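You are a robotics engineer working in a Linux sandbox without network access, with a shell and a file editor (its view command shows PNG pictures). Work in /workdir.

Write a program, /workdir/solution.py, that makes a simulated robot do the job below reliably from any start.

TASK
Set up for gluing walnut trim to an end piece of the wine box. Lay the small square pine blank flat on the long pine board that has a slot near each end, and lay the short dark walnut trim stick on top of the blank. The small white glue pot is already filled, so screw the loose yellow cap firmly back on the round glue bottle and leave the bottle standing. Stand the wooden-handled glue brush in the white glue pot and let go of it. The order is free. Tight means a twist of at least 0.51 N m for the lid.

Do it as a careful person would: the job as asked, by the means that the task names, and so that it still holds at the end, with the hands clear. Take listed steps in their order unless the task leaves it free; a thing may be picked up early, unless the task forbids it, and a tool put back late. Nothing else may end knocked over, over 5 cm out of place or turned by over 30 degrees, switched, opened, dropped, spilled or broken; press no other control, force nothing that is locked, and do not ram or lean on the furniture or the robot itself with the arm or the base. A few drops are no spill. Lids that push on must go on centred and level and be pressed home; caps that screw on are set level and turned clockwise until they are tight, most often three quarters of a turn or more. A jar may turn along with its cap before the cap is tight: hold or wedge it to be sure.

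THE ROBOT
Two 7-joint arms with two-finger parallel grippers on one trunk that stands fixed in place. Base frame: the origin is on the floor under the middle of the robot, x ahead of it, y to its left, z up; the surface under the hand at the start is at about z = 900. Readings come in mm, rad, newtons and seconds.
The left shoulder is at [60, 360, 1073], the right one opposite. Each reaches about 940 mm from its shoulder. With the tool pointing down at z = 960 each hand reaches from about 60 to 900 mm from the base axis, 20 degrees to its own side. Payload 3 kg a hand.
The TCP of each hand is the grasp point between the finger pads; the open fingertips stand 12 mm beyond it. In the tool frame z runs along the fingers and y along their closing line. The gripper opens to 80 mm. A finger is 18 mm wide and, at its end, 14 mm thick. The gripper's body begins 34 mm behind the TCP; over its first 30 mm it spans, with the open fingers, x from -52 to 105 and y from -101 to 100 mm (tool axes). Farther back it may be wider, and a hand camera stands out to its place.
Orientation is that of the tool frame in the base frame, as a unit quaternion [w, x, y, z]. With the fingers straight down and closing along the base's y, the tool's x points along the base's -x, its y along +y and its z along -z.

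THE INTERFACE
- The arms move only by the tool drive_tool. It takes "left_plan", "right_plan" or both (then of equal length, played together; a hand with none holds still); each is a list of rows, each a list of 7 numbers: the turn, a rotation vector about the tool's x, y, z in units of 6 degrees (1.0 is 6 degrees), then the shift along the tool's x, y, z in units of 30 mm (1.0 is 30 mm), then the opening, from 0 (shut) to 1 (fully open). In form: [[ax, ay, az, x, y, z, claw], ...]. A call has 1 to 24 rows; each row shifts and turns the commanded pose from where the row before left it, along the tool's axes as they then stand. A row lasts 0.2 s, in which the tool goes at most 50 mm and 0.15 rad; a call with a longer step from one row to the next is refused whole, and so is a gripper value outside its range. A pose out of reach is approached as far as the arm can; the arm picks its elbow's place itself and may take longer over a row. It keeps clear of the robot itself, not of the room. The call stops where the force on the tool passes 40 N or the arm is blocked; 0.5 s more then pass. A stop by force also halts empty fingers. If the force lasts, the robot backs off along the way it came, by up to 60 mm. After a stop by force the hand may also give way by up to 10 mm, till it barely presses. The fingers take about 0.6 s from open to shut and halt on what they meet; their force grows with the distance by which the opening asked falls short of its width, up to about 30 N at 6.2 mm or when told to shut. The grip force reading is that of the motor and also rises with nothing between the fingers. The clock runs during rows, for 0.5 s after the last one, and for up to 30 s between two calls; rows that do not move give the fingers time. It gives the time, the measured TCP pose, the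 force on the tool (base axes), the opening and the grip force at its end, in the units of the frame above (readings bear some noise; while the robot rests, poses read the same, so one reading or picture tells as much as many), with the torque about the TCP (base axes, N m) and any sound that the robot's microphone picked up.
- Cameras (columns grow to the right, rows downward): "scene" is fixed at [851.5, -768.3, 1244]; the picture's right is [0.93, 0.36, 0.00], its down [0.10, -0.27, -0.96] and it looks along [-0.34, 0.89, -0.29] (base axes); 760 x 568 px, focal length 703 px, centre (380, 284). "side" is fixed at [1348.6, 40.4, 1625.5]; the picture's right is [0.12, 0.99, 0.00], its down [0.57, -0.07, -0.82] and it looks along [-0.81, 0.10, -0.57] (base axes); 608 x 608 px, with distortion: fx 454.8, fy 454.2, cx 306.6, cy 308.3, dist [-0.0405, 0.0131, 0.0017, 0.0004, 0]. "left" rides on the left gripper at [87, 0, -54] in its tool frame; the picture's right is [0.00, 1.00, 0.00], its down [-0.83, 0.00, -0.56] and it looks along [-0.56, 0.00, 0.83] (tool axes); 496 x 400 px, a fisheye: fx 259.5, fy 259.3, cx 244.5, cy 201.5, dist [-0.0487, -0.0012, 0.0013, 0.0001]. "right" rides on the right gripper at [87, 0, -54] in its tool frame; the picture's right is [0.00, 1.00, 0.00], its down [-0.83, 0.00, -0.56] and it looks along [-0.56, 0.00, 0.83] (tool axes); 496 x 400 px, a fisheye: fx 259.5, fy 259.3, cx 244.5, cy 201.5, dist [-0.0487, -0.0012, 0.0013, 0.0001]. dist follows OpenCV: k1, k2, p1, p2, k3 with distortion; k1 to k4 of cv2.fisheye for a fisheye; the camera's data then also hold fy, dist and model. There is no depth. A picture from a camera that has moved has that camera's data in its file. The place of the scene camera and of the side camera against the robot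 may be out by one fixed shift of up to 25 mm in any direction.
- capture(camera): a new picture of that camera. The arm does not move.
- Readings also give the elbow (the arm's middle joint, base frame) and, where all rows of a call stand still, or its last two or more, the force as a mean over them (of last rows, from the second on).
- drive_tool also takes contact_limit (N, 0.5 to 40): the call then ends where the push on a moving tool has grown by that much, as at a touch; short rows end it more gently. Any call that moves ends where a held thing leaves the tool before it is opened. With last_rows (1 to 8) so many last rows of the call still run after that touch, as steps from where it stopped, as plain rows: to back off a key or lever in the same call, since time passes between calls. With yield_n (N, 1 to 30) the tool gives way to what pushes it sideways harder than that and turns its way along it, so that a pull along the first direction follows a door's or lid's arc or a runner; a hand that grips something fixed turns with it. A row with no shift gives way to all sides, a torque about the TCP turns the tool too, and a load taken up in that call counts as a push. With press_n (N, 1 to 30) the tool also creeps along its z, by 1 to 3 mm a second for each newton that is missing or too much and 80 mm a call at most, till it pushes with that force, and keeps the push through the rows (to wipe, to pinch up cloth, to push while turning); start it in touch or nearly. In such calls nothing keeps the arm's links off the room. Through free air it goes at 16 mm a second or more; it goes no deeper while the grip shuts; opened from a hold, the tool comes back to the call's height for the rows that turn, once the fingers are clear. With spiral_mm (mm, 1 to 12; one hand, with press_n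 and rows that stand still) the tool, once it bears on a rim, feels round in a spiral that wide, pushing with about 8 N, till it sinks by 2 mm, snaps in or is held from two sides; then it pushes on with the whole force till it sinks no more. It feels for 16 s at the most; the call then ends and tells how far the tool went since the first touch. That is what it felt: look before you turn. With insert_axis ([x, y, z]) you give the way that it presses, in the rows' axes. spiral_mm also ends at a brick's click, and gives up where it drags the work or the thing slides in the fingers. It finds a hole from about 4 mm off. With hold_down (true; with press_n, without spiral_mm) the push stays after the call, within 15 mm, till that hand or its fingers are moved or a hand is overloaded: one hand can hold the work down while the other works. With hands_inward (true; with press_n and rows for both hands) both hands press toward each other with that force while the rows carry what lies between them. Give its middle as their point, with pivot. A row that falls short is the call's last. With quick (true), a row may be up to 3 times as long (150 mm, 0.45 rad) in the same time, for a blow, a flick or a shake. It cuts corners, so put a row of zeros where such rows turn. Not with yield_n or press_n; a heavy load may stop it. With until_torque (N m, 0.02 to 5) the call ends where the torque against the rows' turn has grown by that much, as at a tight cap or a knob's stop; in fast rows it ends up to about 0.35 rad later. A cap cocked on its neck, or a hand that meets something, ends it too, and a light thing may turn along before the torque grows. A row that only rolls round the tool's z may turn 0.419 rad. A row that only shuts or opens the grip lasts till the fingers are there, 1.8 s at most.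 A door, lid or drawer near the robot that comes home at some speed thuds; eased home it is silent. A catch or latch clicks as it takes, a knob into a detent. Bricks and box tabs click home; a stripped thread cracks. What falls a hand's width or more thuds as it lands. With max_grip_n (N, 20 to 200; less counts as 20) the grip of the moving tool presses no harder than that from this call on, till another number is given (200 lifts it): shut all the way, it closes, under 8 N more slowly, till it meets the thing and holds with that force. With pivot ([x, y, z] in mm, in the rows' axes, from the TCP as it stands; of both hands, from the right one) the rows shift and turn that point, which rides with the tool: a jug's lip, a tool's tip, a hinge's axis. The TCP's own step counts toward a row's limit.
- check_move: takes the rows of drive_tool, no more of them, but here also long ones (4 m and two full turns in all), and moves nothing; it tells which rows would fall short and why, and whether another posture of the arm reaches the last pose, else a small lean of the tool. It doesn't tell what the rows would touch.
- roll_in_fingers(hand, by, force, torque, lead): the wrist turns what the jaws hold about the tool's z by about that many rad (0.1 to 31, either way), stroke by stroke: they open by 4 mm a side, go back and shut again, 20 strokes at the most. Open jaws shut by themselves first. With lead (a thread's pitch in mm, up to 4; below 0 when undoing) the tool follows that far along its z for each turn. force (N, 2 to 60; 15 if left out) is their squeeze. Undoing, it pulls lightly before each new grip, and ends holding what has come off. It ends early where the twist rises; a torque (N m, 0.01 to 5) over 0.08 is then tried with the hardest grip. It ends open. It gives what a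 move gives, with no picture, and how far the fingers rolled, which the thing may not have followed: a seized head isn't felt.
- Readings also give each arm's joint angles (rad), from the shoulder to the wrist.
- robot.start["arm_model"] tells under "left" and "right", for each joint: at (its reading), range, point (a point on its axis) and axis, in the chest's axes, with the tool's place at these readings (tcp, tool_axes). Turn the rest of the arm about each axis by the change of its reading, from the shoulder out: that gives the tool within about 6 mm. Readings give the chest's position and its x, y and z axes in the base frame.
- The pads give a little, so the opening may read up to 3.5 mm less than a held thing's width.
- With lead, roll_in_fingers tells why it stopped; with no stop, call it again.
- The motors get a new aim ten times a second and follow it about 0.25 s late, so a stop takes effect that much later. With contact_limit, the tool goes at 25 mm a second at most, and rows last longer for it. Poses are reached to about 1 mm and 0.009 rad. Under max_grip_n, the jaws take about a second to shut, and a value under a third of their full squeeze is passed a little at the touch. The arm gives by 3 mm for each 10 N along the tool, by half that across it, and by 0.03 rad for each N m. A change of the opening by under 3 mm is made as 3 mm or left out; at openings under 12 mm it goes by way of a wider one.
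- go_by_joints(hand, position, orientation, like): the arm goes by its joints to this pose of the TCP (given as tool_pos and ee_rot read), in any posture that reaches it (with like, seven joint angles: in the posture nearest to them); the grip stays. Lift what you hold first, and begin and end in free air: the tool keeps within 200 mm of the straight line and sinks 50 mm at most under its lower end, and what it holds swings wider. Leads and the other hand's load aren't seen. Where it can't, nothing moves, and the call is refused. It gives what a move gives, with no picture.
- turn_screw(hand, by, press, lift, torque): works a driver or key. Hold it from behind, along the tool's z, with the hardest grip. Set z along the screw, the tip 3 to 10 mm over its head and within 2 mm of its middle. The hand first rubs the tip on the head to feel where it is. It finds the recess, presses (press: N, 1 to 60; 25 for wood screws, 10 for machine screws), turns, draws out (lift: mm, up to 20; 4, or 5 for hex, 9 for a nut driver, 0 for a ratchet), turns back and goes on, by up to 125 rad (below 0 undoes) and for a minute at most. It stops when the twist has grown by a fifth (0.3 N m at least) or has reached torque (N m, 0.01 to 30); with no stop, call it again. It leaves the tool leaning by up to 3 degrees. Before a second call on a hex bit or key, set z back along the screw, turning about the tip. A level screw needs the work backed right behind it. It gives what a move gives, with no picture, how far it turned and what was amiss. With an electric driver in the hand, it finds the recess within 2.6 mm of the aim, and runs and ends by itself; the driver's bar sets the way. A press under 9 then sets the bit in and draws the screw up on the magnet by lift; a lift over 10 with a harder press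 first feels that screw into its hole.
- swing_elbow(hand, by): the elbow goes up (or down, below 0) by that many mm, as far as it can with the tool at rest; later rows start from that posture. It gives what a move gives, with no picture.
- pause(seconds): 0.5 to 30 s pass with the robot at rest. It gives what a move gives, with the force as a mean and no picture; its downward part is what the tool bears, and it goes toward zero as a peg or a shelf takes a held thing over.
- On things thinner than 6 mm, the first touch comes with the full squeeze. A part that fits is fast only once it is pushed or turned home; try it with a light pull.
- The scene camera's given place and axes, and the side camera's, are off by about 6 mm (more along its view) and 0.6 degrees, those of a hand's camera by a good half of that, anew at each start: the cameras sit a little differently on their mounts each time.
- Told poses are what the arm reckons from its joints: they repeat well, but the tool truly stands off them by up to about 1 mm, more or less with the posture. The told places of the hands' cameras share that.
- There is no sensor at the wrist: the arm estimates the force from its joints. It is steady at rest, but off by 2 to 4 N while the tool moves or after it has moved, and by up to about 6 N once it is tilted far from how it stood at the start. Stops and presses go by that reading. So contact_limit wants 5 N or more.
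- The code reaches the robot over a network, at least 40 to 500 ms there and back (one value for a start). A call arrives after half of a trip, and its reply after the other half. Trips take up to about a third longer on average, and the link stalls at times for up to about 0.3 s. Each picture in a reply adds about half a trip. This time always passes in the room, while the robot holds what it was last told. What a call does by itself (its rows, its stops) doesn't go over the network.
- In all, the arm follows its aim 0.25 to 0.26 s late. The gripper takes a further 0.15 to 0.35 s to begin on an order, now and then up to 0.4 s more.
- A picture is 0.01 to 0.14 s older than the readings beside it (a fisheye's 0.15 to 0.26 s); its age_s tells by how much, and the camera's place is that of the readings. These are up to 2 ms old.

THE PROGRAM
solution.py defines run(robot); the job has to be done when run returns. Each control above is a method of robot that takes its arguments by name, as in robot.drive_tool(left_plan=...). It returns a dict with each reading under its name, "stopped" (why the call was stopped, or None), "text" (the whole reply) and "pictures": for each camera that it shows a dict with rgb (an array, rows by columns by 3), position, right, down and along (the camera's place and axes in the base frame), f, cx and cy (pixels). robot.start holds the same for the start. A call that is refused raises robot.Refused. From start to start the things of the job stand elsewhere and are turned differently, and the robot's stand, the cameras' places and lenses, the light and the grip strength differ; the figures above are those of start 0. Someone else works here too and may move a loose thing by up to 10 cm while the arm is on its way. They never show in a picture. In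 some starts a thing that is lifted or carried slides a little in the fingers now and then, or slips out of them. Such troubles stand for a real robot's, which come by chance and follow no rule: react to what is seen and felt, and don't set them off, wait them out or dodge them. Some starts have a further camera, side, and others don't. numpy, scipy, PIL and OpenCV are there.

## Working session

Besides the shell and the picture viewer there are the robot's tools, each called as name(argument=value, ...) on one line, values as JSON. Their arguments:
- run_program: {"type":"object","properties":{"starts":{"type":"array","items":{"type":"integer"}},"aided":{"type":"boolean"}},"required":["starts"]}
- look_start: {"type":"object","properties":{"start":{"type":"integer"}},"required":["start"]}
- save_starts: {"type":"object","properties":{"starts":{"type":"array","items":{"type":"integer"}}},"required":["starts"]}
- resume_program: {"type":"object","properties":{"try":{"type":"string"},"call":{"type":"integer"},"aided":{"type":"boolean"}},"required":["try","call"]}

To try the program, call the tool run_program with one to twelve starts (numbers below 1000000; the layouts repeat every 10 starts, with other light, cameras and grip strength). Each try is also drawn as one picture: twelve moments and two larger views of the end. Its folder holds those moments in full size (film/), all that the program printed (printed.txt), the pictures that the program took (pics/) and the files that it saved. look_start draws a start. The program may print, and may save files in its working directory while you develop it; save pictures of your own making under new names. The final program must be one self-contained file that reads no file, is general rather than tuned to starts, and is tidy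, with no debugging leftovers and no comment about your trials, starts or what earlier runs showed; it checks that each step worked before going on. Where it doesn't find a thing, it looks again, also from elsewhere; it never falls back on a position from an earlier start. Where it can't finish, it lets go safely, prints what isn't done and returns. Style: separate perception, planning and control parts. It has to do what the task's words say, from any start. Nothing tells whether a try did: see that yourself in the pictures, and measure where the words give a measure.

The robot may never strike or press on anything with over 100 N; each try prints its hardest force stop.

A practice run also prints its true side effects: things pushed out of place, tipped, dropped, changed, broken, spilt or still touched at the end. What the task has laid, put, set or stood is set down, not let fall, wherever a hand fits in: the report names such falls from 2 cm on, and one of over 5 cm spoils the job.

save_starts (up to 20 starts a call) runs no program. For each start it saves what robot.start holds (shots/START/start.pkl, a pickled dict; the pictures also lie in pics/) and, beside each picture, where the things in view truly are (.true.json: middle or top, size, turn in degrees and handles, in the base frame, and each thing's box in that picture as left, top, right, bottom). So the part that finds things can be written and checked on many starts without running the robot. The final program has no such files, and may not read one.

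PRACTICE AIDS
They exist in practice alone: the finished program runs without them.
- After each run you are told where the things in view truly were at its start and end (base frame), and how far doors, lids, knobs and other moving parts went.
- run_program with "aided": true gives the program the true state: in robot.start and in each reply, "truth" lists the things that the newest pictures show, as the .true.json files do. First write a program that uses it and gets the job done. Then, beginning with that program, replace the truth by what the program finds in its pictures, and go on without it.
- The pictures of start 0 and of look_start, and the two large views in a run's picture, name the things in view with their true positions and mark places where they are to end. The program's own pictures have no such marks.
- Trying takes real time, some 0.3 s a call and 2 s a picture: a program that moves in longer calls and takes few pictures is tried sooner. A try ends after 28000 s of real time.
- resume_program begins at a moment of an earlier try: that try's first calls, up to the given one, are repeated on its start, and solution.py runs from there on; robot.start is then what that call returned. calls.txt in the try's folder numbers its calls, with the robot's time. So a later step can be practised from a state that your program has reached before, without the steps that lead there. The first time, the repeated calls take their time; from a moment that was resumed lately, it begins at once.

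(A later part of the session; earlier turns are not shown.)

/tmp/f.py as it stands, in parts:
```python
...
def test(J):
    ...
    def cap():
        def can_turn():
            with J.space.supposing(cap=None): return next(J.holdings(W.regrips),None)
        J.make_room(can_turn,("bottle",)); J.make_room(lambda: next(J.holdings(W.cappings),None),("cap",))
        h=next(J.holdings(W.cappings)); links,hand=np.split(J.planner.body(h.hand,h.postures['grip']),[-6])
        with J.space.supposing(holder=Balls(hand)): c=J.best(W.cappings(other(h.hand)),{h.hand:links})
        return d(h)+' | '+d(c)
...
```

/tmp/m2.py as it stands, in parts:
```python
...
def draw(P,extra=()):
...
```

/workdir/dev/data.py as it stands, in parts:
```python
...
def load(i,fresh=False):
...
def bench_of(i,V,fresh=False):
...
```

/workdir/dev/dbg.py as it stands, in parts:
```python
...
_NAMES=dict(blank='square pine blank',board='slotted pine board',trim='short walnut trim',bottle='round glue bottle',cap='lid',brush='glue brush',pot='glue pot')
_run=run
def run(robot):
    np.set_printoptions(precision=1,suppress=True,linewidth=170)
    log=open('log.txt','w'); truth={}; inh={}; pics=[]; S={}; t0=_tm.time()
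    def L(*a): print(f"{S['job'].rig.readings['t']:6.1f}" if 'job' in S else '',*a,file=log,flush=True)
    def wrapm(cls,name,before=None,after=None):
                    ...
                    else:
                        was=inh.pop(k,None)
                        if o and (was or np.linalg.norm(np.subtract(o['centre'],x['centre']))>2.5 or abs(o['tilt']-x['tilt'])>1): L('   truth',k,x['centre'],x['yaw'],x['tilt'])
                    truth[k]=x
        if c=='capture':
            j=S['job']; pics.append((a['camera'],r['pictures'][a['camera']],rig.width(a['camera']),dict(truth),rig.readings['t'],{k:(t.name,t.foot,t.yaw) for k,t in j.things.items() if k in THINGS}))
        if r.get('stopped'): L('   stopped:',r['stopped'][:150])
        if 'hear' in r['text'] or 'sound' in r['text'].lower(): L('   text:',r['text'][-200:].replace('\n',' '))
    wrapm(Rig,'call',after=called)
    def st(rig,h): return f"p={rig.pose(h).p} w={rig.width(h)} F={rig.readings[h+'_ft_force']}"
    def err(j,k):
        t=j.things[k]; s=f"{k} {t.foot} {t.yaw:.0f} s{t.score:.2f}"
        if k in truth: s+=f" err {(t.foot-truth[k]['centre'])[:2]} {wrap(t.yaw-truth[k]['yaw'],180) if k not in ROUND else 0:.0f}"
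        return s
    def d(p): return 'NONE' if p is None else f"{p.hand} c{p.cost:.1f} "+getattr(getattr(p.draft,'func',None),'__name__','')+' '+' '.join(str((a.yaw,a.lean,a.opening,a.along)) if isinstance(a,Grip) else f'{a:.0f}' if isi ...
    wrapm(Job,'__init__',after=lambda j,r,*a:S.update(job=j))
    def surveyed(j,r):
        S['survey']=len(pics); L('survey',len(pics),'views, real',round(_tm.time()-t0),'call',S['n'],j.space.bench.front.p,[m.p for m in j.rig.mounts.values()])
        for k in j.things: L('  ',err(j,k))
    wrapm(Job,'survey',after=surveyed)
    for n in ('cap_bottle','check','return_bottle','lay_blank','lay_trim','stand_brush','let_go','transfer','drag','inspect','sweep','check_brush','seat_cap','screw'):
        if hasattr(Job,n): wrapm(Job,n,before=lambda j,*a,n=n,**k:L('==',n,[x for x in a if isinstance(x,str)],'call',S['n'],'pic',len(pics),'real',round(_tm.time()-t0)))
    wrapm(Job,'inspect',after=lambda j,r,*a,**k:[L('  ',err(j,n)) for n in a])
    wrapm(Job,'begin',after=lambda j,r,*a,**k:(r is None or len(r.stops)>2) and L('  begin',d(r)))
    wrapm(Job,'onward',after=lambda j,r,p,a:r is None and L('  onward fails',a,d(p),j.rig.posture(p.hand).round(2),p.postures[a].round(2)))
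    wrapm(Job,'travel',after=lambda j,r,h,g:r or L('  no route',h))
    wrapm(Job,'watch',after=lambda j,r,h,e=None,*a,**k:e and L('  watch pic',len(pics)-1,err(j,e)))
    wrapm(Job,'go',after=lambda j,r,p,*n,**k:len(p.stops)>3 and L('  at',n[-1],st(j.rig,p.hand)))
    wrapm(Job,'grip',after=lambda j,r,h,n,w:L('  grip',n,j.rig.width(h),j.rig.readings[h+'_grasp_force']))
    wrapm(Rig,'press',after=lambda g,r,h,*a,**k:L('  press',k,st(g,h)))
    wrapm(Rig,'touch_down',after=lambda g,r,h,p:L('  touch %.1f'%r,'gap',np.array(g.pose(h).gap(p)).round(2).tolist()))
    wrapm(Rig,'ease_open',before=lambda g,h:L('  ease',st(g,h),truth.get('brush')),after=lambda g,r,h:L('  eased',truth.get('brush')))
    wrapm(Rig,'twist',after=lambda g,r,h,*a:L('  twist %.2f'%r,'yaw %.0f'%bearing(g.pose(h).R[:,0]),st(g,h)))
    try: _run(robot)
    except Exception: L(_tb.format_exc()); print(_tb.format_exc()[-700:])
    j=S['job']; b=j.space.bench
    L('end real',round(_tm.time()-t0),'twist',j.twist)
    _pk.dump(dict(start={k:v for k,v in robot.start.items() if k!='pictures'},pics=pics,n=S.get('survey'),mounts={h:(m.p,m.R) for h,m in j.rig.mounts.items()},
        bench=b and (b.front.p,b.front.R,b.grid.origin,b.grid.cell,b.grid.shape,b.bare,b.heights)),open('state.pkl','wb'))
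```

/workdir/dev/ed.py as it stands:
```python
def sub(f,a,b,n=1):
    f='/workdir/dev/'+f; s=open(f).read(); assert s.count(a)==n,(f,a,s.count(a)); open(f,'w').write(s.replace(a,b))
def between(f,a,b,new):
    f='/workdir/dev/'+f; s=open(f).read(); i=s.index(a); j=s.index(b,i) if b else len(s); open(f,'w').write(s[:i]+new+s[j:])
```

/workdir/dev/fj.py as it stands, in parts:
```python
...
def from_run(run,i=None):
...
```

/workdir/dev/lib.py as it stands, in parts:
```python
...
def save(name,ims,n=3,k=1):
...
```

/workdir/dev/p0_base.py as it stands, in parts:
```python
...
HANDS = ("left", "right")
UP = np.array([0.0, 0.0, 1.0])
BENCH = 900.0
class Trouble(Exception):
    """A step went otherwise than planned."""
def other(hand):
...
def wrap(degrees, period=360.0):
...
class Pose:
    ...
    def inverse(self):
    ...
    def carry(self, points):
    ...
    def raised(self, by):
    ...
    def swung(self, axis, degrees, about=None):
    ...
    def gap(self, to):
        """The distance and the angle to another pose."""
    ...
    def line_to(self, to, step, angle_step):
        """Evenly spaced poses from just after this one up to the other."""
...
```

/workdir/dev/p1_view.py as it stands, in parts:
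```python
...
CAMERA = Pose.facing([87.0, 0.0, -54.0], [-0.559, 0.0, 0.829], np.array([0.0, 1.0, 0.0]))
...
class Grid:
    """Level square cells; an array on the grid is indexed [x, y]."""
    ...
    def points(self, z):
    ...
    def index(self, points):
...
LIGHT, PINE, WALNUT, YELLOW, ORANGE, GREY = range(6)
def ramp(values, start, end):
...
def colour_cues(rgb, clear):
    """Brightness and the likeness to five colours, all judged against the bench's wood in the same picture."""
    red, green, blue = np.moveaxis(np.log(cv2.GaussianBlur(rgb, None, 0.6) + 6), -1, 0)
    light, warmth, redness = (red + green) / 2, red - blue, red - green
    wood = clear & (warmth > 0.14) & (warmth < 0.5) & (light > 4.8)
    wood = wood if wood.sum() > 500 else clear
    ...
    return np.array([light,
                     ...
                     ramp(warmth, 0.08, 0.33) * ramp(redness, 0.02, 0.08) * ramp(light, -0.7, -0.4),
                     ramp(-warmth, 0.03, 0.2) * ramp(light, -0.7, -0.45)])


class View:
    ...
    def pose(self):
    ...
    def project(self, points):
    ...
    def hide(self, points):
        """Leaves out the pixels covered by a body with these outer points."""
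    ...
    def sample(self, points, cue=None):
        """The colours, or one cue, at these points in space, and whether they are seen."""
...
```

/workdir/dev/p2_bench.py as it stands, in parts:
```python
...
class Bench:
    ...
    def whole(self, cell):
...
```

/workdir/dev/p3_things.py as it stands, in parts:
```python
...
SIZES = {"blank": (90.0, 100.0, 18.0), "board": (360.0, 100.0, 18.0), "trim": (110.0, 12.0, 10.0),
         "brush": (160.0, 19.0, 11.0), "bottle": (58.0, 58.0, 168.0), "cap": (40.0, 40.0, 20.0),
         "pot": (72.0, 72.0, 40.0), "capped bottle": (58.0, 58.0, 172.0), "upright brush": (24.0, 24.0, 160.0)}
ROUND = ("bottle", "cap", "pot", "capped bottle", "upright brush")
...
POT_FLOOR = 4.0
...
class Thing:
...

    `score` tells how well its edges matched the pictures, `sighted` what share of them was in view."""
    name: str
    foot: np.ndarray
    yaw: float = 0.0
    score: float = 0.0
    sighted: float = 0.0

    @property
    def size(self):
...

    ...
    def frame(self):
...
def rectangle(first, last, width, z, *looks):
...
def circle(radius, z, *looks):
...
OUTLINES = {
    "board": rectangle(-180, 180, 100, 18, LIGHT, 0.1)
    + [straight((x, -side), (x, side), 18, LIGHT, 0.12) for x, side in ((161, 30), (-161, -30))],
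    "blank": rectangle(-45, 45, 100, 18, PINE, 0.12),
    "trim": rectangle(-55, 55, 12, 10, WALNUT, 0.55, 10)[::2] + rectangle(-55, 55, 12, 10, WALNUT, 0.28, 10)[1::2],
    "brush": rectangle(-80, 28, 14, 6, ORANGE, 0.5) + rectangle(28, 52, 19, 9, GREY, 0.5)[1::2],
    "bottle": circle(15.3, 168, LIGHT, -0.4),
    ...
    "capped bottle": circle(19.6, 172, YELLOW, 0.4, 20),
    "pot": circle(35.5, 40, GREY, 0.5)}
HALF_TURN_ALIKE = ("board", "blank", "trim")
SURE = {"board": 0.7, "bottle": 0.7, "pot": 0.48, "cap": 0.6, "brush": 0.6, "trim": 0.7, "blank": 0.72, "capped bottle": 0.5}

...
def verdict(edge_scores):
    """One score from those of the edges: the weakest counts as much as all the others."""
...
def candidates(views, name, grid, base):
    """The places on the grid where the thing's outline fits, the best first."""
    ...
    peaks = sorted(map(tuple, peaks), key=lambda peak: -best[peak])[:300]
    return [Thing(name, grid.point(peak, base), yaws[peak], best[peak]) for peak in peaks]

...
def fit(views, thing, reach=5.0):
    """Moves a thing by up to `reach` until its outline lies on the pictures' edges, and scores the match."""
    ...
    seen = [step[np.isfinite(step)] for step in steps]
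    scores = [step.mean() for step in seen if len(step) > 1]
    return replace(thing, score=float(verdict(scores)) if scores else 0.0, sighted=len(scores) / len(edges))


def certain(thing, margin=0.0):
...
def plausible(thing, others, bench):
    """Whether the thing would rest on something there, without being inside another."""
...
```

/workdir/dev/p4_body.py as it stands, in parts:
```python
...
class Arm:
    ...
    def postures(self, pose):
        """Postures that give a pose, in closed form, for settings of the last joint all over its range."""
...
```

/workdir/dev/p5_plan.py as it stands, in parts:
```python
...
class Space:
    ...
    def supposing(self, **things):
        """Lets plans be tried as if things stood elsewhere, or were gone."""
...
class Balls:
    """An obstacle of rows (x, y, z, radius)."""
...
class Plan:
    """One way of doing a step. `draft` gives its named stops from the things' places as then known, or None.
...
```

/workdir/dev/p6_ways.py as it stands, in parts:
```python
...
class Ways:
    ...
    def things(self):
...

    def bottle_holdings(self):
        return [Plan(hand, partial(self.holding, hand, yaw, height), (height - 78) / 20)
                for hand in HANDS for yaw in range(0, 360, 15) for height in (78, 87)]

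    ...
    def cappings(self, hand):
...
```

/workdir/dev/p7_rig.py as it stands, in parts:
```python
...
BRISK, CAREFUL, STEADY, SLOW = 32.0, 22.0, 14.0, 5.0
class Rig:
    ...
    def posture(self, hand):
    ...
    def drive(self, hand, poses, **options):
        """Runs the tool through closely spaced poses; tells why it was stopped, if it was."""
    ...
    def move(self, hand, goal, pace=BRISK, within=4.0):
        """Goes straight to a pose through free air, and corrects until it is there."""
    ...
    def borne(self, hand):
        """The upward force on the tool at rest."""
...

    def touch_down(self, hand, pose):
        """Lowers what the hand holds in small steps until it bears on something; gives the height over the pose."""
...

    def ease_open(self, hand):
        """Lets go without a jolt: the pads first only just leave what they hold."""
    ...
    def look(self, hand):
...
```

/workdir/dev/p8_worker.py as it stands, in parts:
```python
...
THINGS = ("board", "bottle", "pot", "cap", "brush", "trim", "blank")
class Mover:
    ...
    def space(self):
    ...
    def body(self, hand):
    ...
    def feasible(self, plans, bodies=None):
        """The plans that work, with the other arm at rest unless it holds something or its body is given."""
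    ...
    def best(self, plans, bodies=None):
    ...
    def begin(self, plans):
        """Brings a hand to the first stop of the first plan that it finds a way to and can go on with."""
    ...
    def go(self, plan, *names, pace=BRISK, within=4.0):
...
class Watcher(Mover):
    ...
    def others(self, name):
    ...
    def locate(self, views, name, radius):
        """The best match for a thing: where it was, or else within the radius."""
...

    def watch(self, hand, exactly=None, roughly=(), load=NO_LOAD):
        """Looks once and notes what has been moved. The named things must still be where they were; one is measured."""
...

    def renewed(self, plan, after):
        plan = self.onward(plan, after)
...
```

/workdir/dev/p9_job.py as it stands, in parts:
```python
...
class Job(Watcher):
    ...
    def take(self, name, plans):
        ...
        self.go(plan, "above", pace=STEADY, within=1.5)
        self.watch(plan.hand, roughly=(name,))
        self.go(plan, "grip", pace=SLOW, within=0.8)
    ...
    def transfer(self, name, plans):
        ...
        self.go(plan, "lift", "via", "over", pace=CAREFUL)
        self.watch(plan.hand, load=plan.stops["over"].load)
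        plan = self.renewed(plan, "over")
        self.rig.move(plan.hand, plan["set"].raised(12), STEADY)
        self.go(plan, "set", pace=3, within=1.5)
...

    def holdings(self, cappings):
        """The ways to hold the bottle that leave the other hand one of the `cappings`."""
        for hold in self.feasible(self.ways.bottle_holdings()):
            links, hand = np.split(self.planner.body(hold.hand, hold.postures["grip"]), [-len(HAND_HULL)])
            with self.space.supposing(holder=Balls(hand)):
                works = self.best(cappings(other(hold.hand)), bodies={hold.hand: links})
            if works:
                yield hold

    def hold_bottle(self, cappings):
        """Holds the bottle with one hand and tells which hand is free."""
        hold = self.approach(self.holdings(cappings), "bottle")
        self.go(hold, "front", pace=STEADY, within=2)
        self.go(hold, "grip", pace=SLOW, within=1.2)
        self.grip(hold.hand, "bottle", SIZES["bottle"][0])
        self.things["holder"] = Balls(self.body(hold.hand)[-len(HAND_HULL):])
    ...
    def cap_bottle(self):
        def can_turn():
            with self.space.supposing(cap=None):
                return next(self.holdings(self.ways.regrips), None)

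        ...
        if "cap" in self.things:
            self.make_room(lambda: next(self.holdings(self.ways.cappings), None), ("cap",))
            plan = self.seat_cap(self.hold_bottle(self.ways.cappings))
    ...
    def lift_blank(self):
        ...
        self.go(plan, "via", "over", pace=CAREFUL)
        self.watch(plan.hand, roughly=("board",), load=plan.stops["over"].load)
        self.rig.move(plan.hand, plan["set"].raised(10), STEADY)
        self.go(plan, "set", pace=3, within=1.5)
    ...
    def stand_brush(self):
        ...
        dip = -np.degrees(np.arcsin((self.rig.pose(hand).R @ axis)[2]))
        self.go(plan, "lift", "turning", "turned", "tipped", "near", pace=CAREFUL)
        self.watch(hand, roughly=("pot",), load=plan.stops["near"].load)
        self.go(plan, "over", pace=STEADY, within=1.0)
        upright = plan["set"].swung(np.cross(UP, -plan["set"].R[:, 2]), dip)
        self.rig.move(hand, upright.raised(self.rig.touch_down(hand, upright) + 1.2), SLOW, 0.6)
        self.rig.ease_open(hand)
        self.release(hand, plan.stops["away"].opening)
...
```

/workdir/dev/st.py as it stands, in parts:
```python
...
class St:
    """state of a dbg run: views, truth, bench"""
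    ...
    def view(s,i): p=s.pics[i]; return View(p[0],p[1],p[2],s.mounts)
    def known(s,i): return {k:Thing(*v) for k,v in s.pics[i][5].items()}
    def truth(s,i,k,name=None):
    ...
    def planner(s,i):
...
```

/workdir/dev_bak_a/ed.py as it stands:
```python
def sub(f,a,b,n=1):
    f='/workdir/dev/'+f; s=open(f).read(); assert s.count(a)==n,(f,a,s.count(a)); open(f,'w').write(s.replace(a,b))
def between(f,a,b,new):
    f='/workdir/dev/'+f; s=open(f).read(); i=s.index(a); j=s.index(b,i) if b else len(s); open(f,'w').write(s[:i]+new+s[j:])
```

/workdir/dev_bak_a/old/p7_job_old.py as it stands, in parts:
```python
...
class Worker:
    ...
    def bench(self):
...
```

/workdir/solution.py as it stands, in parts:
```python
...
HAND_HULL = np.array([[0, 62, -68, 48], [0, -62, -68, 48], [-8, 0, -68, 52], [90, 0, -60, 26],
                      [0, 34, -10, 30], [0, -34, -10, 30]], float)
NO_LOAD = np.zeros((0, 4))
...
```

View /tmp/a.png

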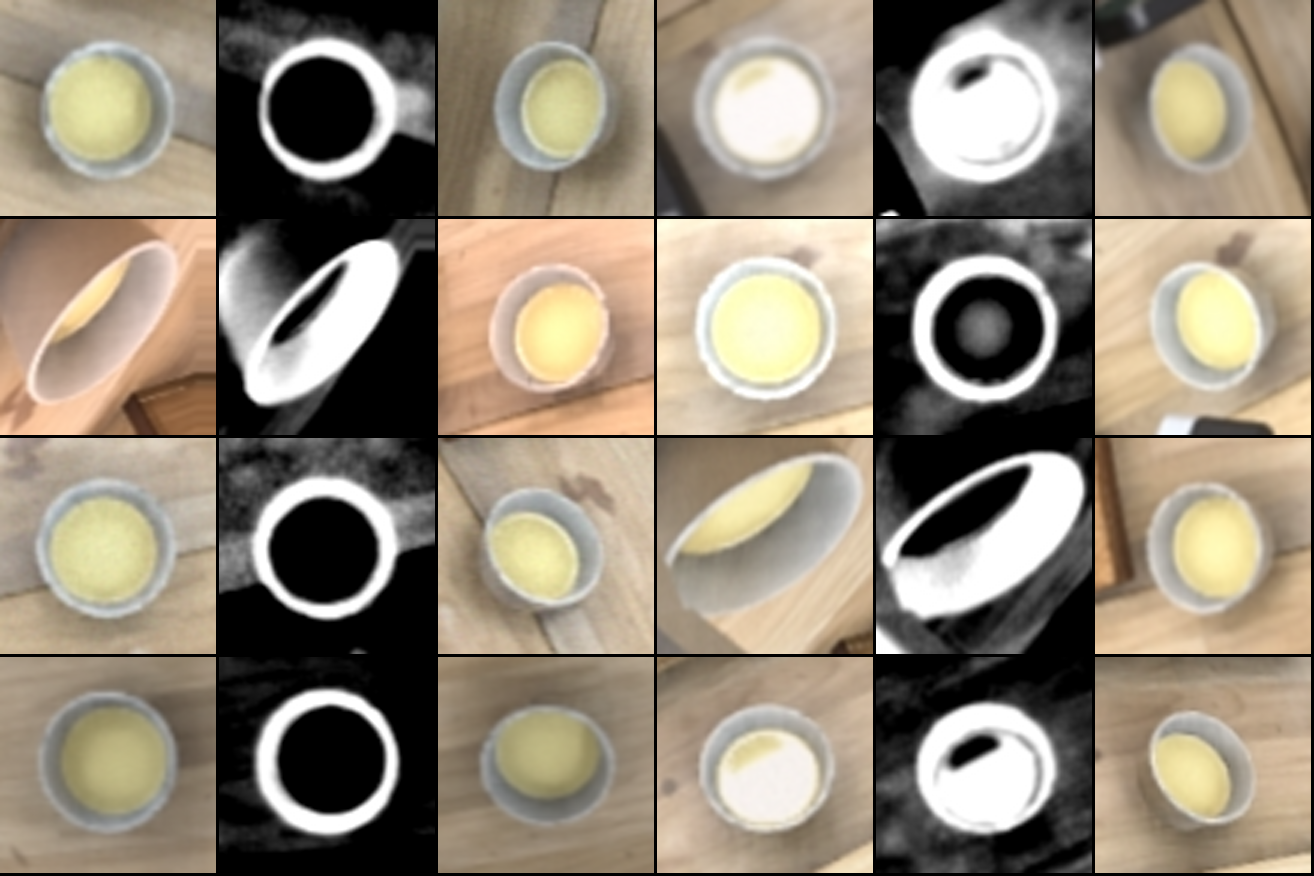

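```bash
cd /workdir/dev; export OMP_NUM_THREADS=1; python3 - <<'E'
from ed import *
sub('p1_view.py','ramp(-warmth, 0.03, 0.2) * ramp(light, -0.7, -0.45)])','ramp(-warmth, 0.0, 0.4) * ramp(light, -0.8, -0.5)])')
sub('p3_things.py','rectangle(28, 52, 19, 9, GREY, 0.5)','rectangle(28, 52, 19, 9, GREY, 0.25)')
sub('p3_things.py','circle(35.5, 40, GREY, 0.5)','circle(35.5, 40, GREY, 0.17)')
E
cat > /tmp/t.py <<'E'
import sys; sys.path.insert(0,'/workdir/dev')
from st import *
import data
names=sys.argv[2].split(',')
def sets():
    for r in (30,31,33,34,35,36,38,39):
        s=St(f'023_start{r}'); n=min(s.n,28); yield r,[s.view(i) for i in range(n)],{k:s.truth(n-1,k) for k in THINGS},s.bench
    for i in range(10):
        st,V,C,T=data.load(i); yield i,V,T,data.bench_of(i,V)
for j,(r,V,T,b) in enumerate(sets()):
    if j%2!=int(sys.argv[1]): continue
    out=''
    for k in names:
        O={n:t for n,t in T.items() if THINGS.index(n)<THINGS.index(k)}
        G=(g for g in candidates(V,k,b.whole(2.5),BENCH) if plausible(g,O,b)); F=[fit(V,g) for g in itertools.islice(G,6)]
        good=[f for f in F if np.linalg.norm((f.foot-T[k].foot)[:2])<6 and (k in ROUND or abs(wrap(f.yaw-T[k].yaw,360 if k=='brush' else 180))<5)]; bad=[f for f in F if not any(f is g for g in good) and f.sighted>.65]
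        g=max(good,key=lambda f:f.score) if good else None; w=max(bad,key=lambda f:f.score) if bad else None
        out+=f" | {k} {g and round(g.score,2)} e{g and round(np.linalg.norm((g.foot-T[k].foot)[:2]),1)} bad {w and round(w.score,2)} {w and w.foot[:2].round()}"
    print(r,out,flush=True)
E
(python3 /tmp/t.py 0 pot,brush,trim > /tmp/f1.txt & python3 /tmp/t.py 1 pot,brush,trim >/tmp/f2.txt; wait); cat /tmp/f1.txt /tmp/f2.txt
```

```text
30  | pot 0.85 e2.2 bad 0.47 [1037. -570.] | brush 1.0 e1.6 bad 0.31 [496. 371.] | trim 1.0 e0.7 bad 0.48 [ 804. -549.]
33  | pot 0.99 e1.4 bad 0.49 [1082. -525.] | brush 1.0 e2.7 bad 0.32 [658. 443.] | trim 1.0 e0.2 bad 0.31 [1039. -915.]
35  | pot 0.95 e1.2 bad 0.5 [1035. -570.] | brush 0.98 e1.7 bad 0.34 [541. 298.] | trim 1.0 e0.6 bad 0.49 [ 803. -548.]
38  | pot 0.99 e1.9 bad 0.43 [ 988. -615.] | brush 0.91 e1.2 bad 0.33 [441. 101.] | trim 1.0 e1.8 bad 0.41 [ 941. -232.]
0  | pot 0.89 e1.2 bad 0.53 [1035. -580.] | brush 1.0 e0.3 bad 0.3 [497. 371.] | trim 1.0 e0.0 bad 0.54 [ 803. -548.]
2  | pot None eNone bad 0.38 [1138.  353.] | brush None eNone bad 0.07 [ 92. 764.] | trim 1.0 e1.3 bad 0.46 [954. 184.]
4  | pot 0.93 e0.6 bad 0.47 [ 990. -549.] | brush 0.97 e0.8 bad 0.34 [508. 385.] | trim 1.0 e0.9 bad 0.5 [ 755. -547.]
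6  | pot 0.96 e0.7 bad 0.48 [ 779. -218.] | brush 1.0 e1.7 bad 0.32 [656. 497.] | trim 0.98 e0.3 bad 0.63 [1017. -444.]
8  | pot 0.99 e0.7 bad 0.5 [ 799. -461.] | brush 0.96 e0.2 bad 0.33 [442. 101.] | trim 1.0 e0.6 bad 0.38 [795. 249.]
31  | pot 0.8 e0.9 bad 0.38 [ 791. -915.] | brush 1.0 e1.6 bad 0.33 [346. 239.] | trim 1.0 e0.9 bad 0.48 [ 553. -898.]
34  | pot 1.0 e1.4 bad 0.46 [ 989. -571.] | brush 0.98 e0.3 bad 0.35 [507. 384.] | trim 1.0 e0.6 bad 0.46 [ 753. -550.]
36  | pot 0.92 e1.7 bad 0.5 [1034. -526.] | brush 1.0 e1.2 bad 0.29 [655. 497.] | trim 0.98 e0.8 bad 0.49 [ 802. -499.]
39  | pot 1.0 e2.8 bad 0.51 [1035. -567.] | brush 1.0 e0.3 bad 0.34 [537. 398.] | trim 1.0 e1.8 bad 0.53 [ 804. -548.]
1  | pot 0.92 e2.4 bad 0.49 [ 539. -592.] | brush 1.0 e1.6 bad 0.33 [345. 239.] | trim 1.0 e0.4 bad 0.35 [357. 266.]
3  | pot 0.89 e2.8 bad 0.38 [ 862. -271.] | brush 0.99 e1.6 bad 0.12 [ 867. -693.] | trim 1.0 e1.1 bad 0.57 [ 854. -497.]
5  | pot 0.88 e2.5 bad 0.53 [ 813. -450.] | brush 0.98 e0.8 bad 0.34 [540. 298.] | trim 1.0 e1.6 bad 0.46 [ 802. -547.]
7  | pot 0.99 e1.1 bad 0.45 [ 816. -315.] | brush 1.0 e0.5 bad 0.3 [717. 390.] | trim 1.0 e0.2 bad 0.41 [ 896. -491.]
9  | pot 0.99 e2.4 bad 0.22 [991. 268.] | brush 0.96 e0.8 bad 0.34 [537. 397.] | trim None eNone bad 0.32 [810. 256.]
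```

```bash
cd /workdir/dev; export OMP_NUM_THREADS=1; python3 - <<'E'
from ed import *
sub('p3_things.py','''    `score` tells how well its edges matched the pictures, `sighted` what share of them was in view."""
    name: str
    foot: np.ndarray
    yaw: float = 0.0
    score: float = 0.0
    sighted: float = 0.0
''','''    `matches` tells how well each of the edges that were in view matched the pictures."""
    name: str
    foot: np.ndarray
    yaw: float = 0.0
    matches: tuple = ()

    @property
    def sighted(self):
        return len(self.matches) / len(OUTLINES[self.name])

    @property
    def score(self):
        return float(verdict(self.matches)) if self.matches else 0.0
''')
sub('p3_things.py','''    scores = [step.mean() for step in seen if len(step) > 1]
    return replace(thing, score=float(verdict(scores)) if scores else 0.0, sighted=len(scores) / len(edges))
''','''    return replace(thing, matches=tuple(step.mean() for step in seen if len(step) > 1))
''')
sub('p3_things.py','yaws[peak], best[peak]) for','yaws[peak]) for')
sub('p3_things.py','"pot": 0.48, "cap": 0.6, "brush": 0.6, "trim": 0.7,','"pot": 0.64, "cap": 0.6, "brush": 0.6, "trim": 0.74,')
E
cat > /tmp/t.py <<'E'
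import sys; sys.path.insert(0,'/workdir/dev')
from st import *
import re
for r in (30,31,33,34,35,36,38,39):
    s=St(f'023_start{r}'); out=[]
    for i in range(s.n,min(len(s.pics),s.n+45)):
        v=s.view(i); K=s.known(i); tool=v.told@CAMERA.inverse()
        for k,t in K.items():
            if t.name not in OUTLINES or k not in s.pics[i][3]: continue
            ray=t.top-v.pose.p; dist=np.linalg.norm(t.top-tool.p)
            if dist>200 or np.linalg.norm((s.truth(i,k).foot-t.foot)[:2])>6: continue
            f=fit([v],t)
            if f.sighted>.3 and np.mean(f.matches)<.75: out.append(f'{i} {k} d{dist:.0f} ob{np.linalg.norm(ray[:2])/-ray[2]:.1f} w{s.pics[i][2]:.0f} {np.round(f.matches,1)}')
    print(r); print('\n'.join('   '+o for o in out))
E
python3 /tmp/t.py
```

```text
30
   40 bottle d181 ob1.7 w80 [0.3]
   53 blank d148 ob1.8 w80 [ 0.7  1.   0.9 -0.1]
   61 blank d148 ob1.9 w80 [0.7 0.7 0.5 0. ]
   69 blank d149 ob1.9 w80 [0.7 1.  0.8 0.1]
   73 pot d167 ob2.2 w13 [0. 0.]
31

33
   28 pot d138 ob3.4 w60 [-0.]
   45 board d80 ob0.6 w11 [0.6 0.7]
   52 pot d165 ob0.6 w13 [0. 0.]
34
   34 board d149 ob2.0 w38 [0.3 1.  1.  0.4]
   57 blank d152 ob1.9 w80 [0.3 0.8 1.  0.1]
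   65 blank d152 ob1.9 w80 [ 0.3  0.7  1.  -0.2]
   73 blank d152 ob1.9 w80 [ 0.   0.6  0.1 -0.1]
35

36
   77 bottle d195 ob0.9 w80 [-0.   0.5]
   96 pot d167 ob1.8 w80 [0.4]
   98 pot d168 ob2.2 w13 [ 0.2 -0. ]
   106 pot d167 ob1.8 w80 [0.4]
   108 pot d168 ob2.2 w13 [0.2]
   116 pot d166 ob1.8 w80 [0.5]
38
   34 pot d143 ob1.4 w60 [0.5]
   45 bottle d199 ob1.1 w80 [0.6 1.  0.5]
   58 pot d167 ob0.5 w13 [0.]
39
   42 bottle d196 ob1.5 w80 [1.  0.5 0.6]
   50 bottle d195 ob1.5 w80 [1.  0.6 0.6]
   56 brush d132 ob2.7 w39 [1. 0. 1. 0.]
```

```bash
cd /workdir/dev; cat > /tmp/v.py <<'E'
import sys; sys.path.insert(0,'/workdir/dev')
from st import *
ims=[]; C={}
for a in sys.argv[2:]:
    r,i=a.split(':'); r=r if '_' in r else f'023_start{r}'; s=C.setdefault(r,None) or St(r); C[r]=s; i=int(i); v=s.view(i); im=v.rgb.copy()
    im[v.clear==0]*=.75
    for k,t in s.known(i).items():
        if t.name in OUTLINES:
            for e in OUTLINES[t.name]:
                for u in v.project(t.frame.carry(e.points)):
                    if abs(u).max()<1000: cv2.circle(im,tuple(int(x) for x in u),1,(255,0,0),-1)
    cv2.putText(im,a,(5,390),0,.5,(0,255,0)); ims.append(im)
save('/tmp/a.png',ims,int(sys.argv[1]))
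E
python3 /tmp/v.py 3 33:52 38:58 30:73 34:73 33:51 38:57
```

```text
(no output)
```

View /tmp/a.png

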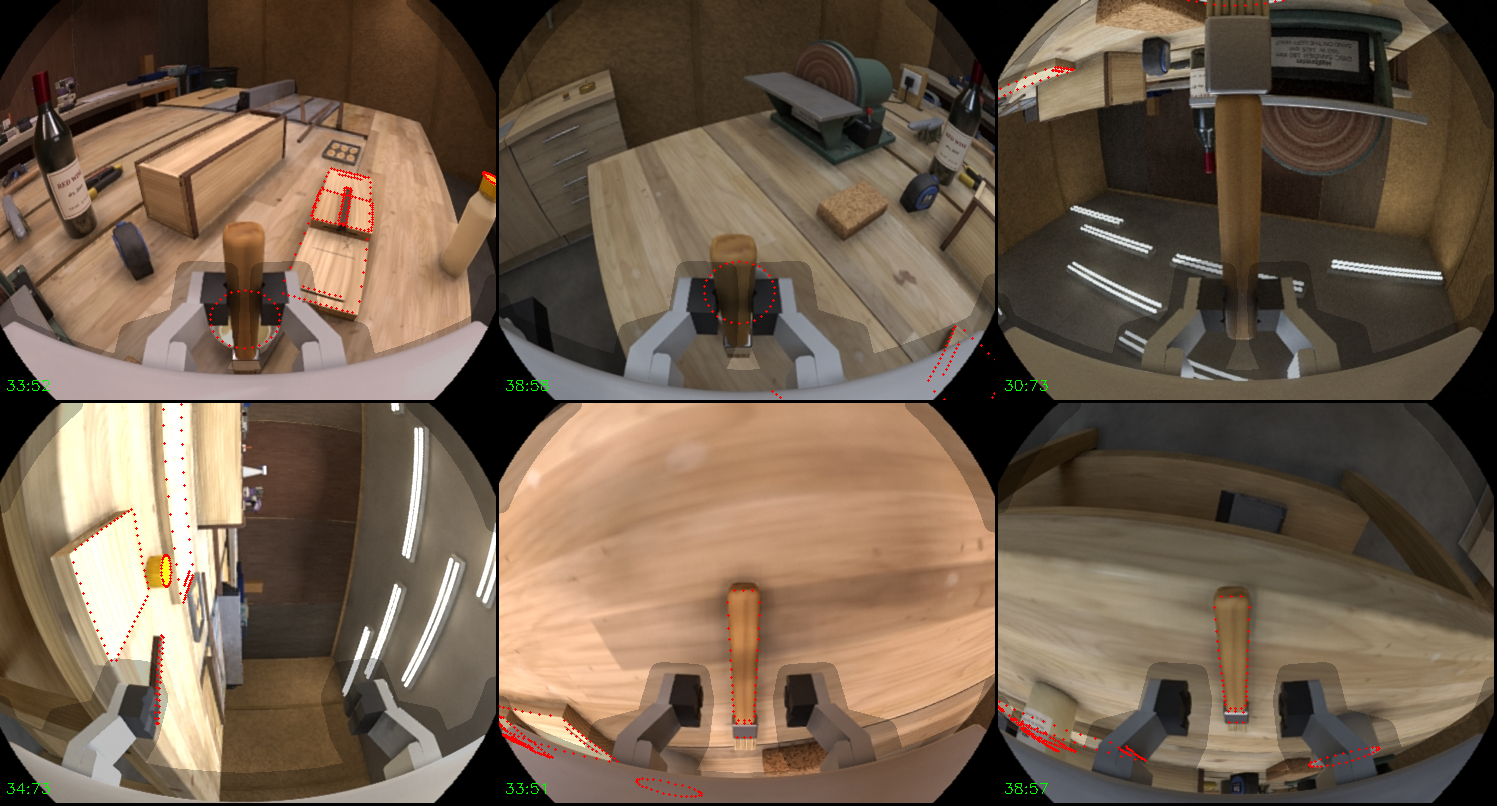

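```bash
cd /workdir/dev; export OMP_NUM_THREADS=1; python3 - <<'E'
from ed import *
between('p8_worker.py','    def watch(','    def renewed(','''    def watch(self, hand, exactly=None, roughly=None, load=NO_LOAD):
        """Looks once and notes what has been moved. A named thing must still be where it was, and may be measured anew."""
        view = self.rig.look(hand)
        if len(load):
            view.hide(self.rig.pose(hand).carry(load[:, :3]))
        for name, known in self.others(self.held.get(hand)).items():
            ray, wanted = known.top - view.pose.p, name in (exactly, roughly)
            if known.name not in OUTLINES or not (wanted or np.linalg.norm(ray[:2]) < min(-2.2 * ray[2], 400)):
                continue
            seen = fit([view], known)
            if name == exactly and certain(seen):
                self.things[name] = seen
            if certain(seen) or seen.sighted < (0.3 if wanted else 0.65):
                continue
            elsewhere = self.locate([view], name, 140)
            moved = certain(elsewhere, 0.12) and np.linalg.norm(elsewhere.foot - known.foot) > 7
            if moved:
                self.things[name] = elsewhere
            if wanted and (moved or np.mean(seen.matches) < 0.45):
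                raise Trouble(f"the {name} is not where it was")

    def approach(self, plans, name, measure=True):
        """Brings a hand to the hover stop of a plan, checking by sight on the way that the plan still holds."""
        plan = self.begin(plans)
        if plan is None:
            raise Trouble(f"no way to the {name} was found")
        self.watch(plan.hand)
        plan = self.renewed(plan, "entry")
        self.go(plan, "hover", within=6)
        self.watch(plan.hand, exactly=name if measure else None)
        return self.renewed(plan, "hover")

''')
sub('p9_job.py','self.watch(plan.hand, roughly=(name,))','self.watch(plan.hand, roughly=name)')
sub('p9_job.py','''        self.watch(plan.hand, roughly=("board",), load=plan.stops["over"].load)
''','''        self.watch(plan.hand, load=plan.stops["over"].load)
        plan = self.renewed(plan, "over")
''')
sub('p9_job.py','''        self.go(plan, "lift", "turning", "turned", "tipped", "near", pace=CAREFUL)
        self.watch(hand, roughly=("pot",), load=plan.stops["near"].load)
        self.go(plan, "over", pace=STEADY, within=1.0)
        upright = plan["set"].swung(np.cross(UP, -plan["set"].R[:, 2]), dip)
        self.rig.move(hand, upright.raised(self.rig.touch_down(hand, upright) + 1.2), SLOW, 0.6)
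''','''        self.go(plan, "lift", "turning", "turned", pace=CAREFUL)
        self.watch(hand, load=plan.stops["turned"].load)
        plan = self.renewed(plan, "turned")
        self.go(plan, "tipped", "near", pace=CAREFUL)
        self.go(plan, "over", pace=STEADY, within=1.0)
        upright = plan["set"].swung(np.cross(UP, -plan["set"].R[:, 2]), dip)
        rim = SIZES["pot"][2] - POT_FLOOR
        floor = self.rig.touch_down(hand, upright, [rim + 4, rim - 3], np.arange(4.5, -5, -1.0))
        if floor is None or floor > 3:
            raise Trouble("the brush does not come down on the pot's floor")
        self.rig.move(hand, upright.raised(floor + 1.2), SLOW, 0.6)
''')
between('p7_rig.py','    def touch_down(','    def ease_open(','''    def touch_down(self, hand, pose, *flights):
        """Lowers what the hand holds through flights of heights over a pose; gives the height at which it is borne, if it is."""
        for first, *heights in flights:
            self.move(hand, pose.raised(first), SLOW, 0.8)
            free = self.borne(hand)
            for height in heights:
                self.drive(hand, self.pose(hand).line_to(pose.raised(height), 2, 1))
                if self.borne(hand) - free > 3:
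                    return self.pose(hand).p[2] - pose.p[2]
        return None

''')
between('p9_job.py','    def holdings(','    def hold_bottle(','''    def holdings(self, cappings):
        """The ways to hold the bottle that leave the other hand one of the `cappings`, the best pair first."""
        holders = [hand for hand in HANDS if self.best(cappings(other(hand)))]
        found = []
        for hold in itertools.islice(self.feasible(self.ways.bottle_holdings(holders)), 24):
            links, hand = np.split(self.planner.body(hold.hand, hold.postures["grip"]), [-len(HAND_HULL)])
            with self.space.supposing(holder=Balls(hand)):
                capping = self.best(cappings(other(hold.hand)), bodies={hold.hand: links})
            if capping:
                found.append(replace(hold, cost=hold.cost + capping.cost))
            if len(found) == 8 or found and found[-1].cost < hold.cost + 1:
                break
        return sorted(found, key=lambda hold: hold.cost)

''')
sub('p9_job.py','return next(self.holdings(self.ways.regrips), None)','return self.holdings(self.ways.regrips)')
sub('p9_job.py','lambda: next(self.holdings(self.ways.cappings), None)','lambda: self.holdings(self.ways.cappings)')
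sub('p6_ways.py','''    def bottle_holdings(self):
        return [Plan(hand, partial(self.holding, hand, yaw, height), (height - 78) / 20)
                for hand in HANDS for''','''    def bottle_holdings(self, hands):
        return [Plan(hand, partial(self.holding, hand, yaw, height), (height - 78) / 20)
                for hand in hands for''')
sub('dbg.py','''    wrapm(Rig,'call',after=called)
''','''    def guard(*a,**k):
        if _tm.time()-t0>GUARD: raise RuntimeError('time guard')
    wrapm(Rig,'call',before=guard,after=called); wrapm(Planner,'follow',before=guard)
    wrapm(Rig,'swing',after=lambda g,r,h,p,q:r or L('  swing refused',h,g.posture(h).round(2).tolist(),q.round(2).tolist(),g.pose(h).p,p.p,g.pose(other(h)).p))
''')
sub('dbg.py','_run=run\n','_run=run\nGUARD=2600\n')
sub('dbg.py','''after=lambda g,r,h,p:L('  touch %.1f'%r,'gap',np.array(g.pose(h).gap(p)).round(2).tolist()))''','''after=lambda g,r,h,p,*a:L('  touch',r and round(r,1),'gap',np.array(g.pose(h).gap(p)).round(2).tolist()))''')
sub('dbg.py','''    wrapm(Job,'watch',after=lambda j,r,h,e=None,*a,**k:e and L('  watch pic',len(pics)-1,err(j,e)))
''','''    def watched(j,r,h,exactly=None,*a,**k):
        if exactly: L('  watch pic',len(pics)-1,err(j,exactly))
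        for n,(_,foot,_) in pics[-1][5].items():
            if np.linalg.norm(j.things[n].foot-foot)>6: L('  NOTED pic',len(pics)-1,err(j,n))
    wrapm(Job,'watch',after=watched)
''')
sub('dbg.py',"s+=f\" err","s+=f\" err")
E
sed -i 's/return next(J.holdings(W.regrips),None)/return J.holdings(W.regrips)/; s/lambda: next(J.holdings(W.cappings),None)/lambda: J.holdings(W.cappings)/; s/h=next(J.holdings(W.cappings))/h=J.holdings(W.cappings)[0]/' /tmp/f.py
(timeout 550 python3 /tmp/f.py 023_start30 023_start31 023_start33 023_start34 > /tmp/f1.txt 2>&1 & timeout 550 python3 /tmp/f.py 023_start35 023_start36 023_start38 023_start39 > /tmp/f2.txt 2>&1; wait); cat /tmp/f1.txt /tmp/f2.txt
```

```text
== 023_start30
  cap right c0.8 0 78 | left c0.3 (300, 0, 60, 0) 300 8s
  blank [488.5 -54.1 900. ] right c0.4  465 | right c1.4 2 -1 3 27s
  trim right c0.7  (0, 0, 34.0, 0)  50 0 2s
  brush left c1.0 (180, 10, 36.0, -50) 140 3s
== 023_start31
  cap left c4.6 270 87 | right c2.6 (210, 0, 60, 0) 210 11s
  blank [ 238.5 -185.3  900. ] left c0.6  225 | left c3.0 2 1 3 48s
  trim right c4.4  (180, 0, 23.0, 0)  12s
   moved brush [385. 300. 900.] right c0.5  (0, 0, 36.0, 0) 
  brush left c5.1 (0, -10, 36.0, -66) 220 190 0 30s
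== 023_start33
  cap right c0.9 345 78 | left c0.3 (330, 0, 60, 0) 330 9s
  blank [538.2 -40.6 900. ] right c0.6  90 | left c4.4 0 1 2 190 0 42s
  trim left c0.9  (180, 0, 34.0, 0)  50 0 2s
  brush left c2.3 (0, -10, 36.0, -50) 120 50 0 3s
== 023_start34
  cap TROUBLE there is no room to work 12s
  blank [443.4 -53.9 900. ] right c0.4  330 | left c1.4 3 1 3 50 0 26s
  trim right c0.7  (0, 0, 34.0, 0)  50 0 2s
  brush left c5.5 (180, 20, 36.0, -66) 260 110 0 7s
== 023_start35
  cap right c1.6 0 78 | left c1.0 (240, 0, 60, 0) 240 21s
  blank [ 488.4 -110.   900. ] right c0.4  405 | left c1.4 2 1 3 50 0 18s
  trim right c0.7  (180, 0, 34.0, 0)  50 0 3s
  brush left c1.1 (0, 0, 36.0, -50) 120 3s
== 023_start36
   moved cap [615. -25. 900.] left c4.6  (300, 30, 60, 0) 
  cap right c1.6 15 78 | left c0.6 (30, 0, 60, 0) 30 10s
  blank [493.  114.3 900. ] left c1.2  330 | right c1.4 3 -1 3 50 0 22s
  trim left c1.2  (0, 0, 34.0, 0)  50 0 2s
  brush left c1.3 (0, 0, 36.0, -50) 120 3s
== 023_start38
  cap right c2.2 105 78 | left c0.9 (0, 0, 60, 0) 0 13s
  blank [441.  -45.3 900. ] right c0.3  345 | right c2.4 3 -1 3 14 -130 32s
  trim right c1.1  (180, 0, 34.0, 0)  50 0 2s
  brush left c1.2 (0, 0, 36.0, -50) 240 3s
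== 023_start39
  cap right c3.8 60 87 | left c1.7 (0, 0, 60, 0) 0 13s
  blank [ 493.9 -132.3  900. ] right c0.4  420 | left c1.3 3 1 3 50 0 29s
  trim right c1.5  (180, 0, 34.0, 0)  3s
  brush left c1.1 (0, 0, 36.0, -50) 100 3s
```

```bash
cd /workdir/dev; export OMP_NUM_THREADS=1; cat > /tmp/o.py <<'E'
import sys; sys.path.insert(0,'/workdir/dev'); sys.path.insert(0,'/tmp')
from fj import *
from m2 import draw
ims=[]
for r in sys.argv[1:]:
    r=r if '_' in r else f'023_start{r}'
    s=St(r); J=from_run(r); g=s.bench.grid
    views=[s.view(i) for i in range(min(s.n,34))]
    G=Grid(g.origin,2.5,(g.shape[0]*2,g.shape[1]*2)); pts=G.points(900)
    tot=np.zeros(pts.shape); W=np.zeros(pts.shape[:2])
    for v in views:
        rgb,seen=v.sample(pts); rays=v.pose.p-pts; w=seen*(rays[...,2]*200/(rays**2).sum(-1))**12; tot+=rgb*w[...,None]; W+=w
    a=(tot/(W[...,None]+1e-30)); b=draw(J.planner)[::-1,::-1].copy()
    for v in views: cv2.circle(b,tuple(int(x) for x in G.index(v.pose.p)[::-1]),3,(255,0,255),-1)
    c=np.mean([t.foot for t in J.things.values()],0); i,j=G.index(c).astype(int); sl=np.s_[max(i-190,0):i+190,max(j-280,0):j+230]
    ims+=[a[sl][::-1,::-1],b[sl][::-1,::-1]]
save('/tmp/a.png',ims,4 if len(ims)>4 else 2,1 if len(ims)>4 else 1.4)
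E
python3 /tmp/o.py 34 39 31 33
```

```text
(no output)
```

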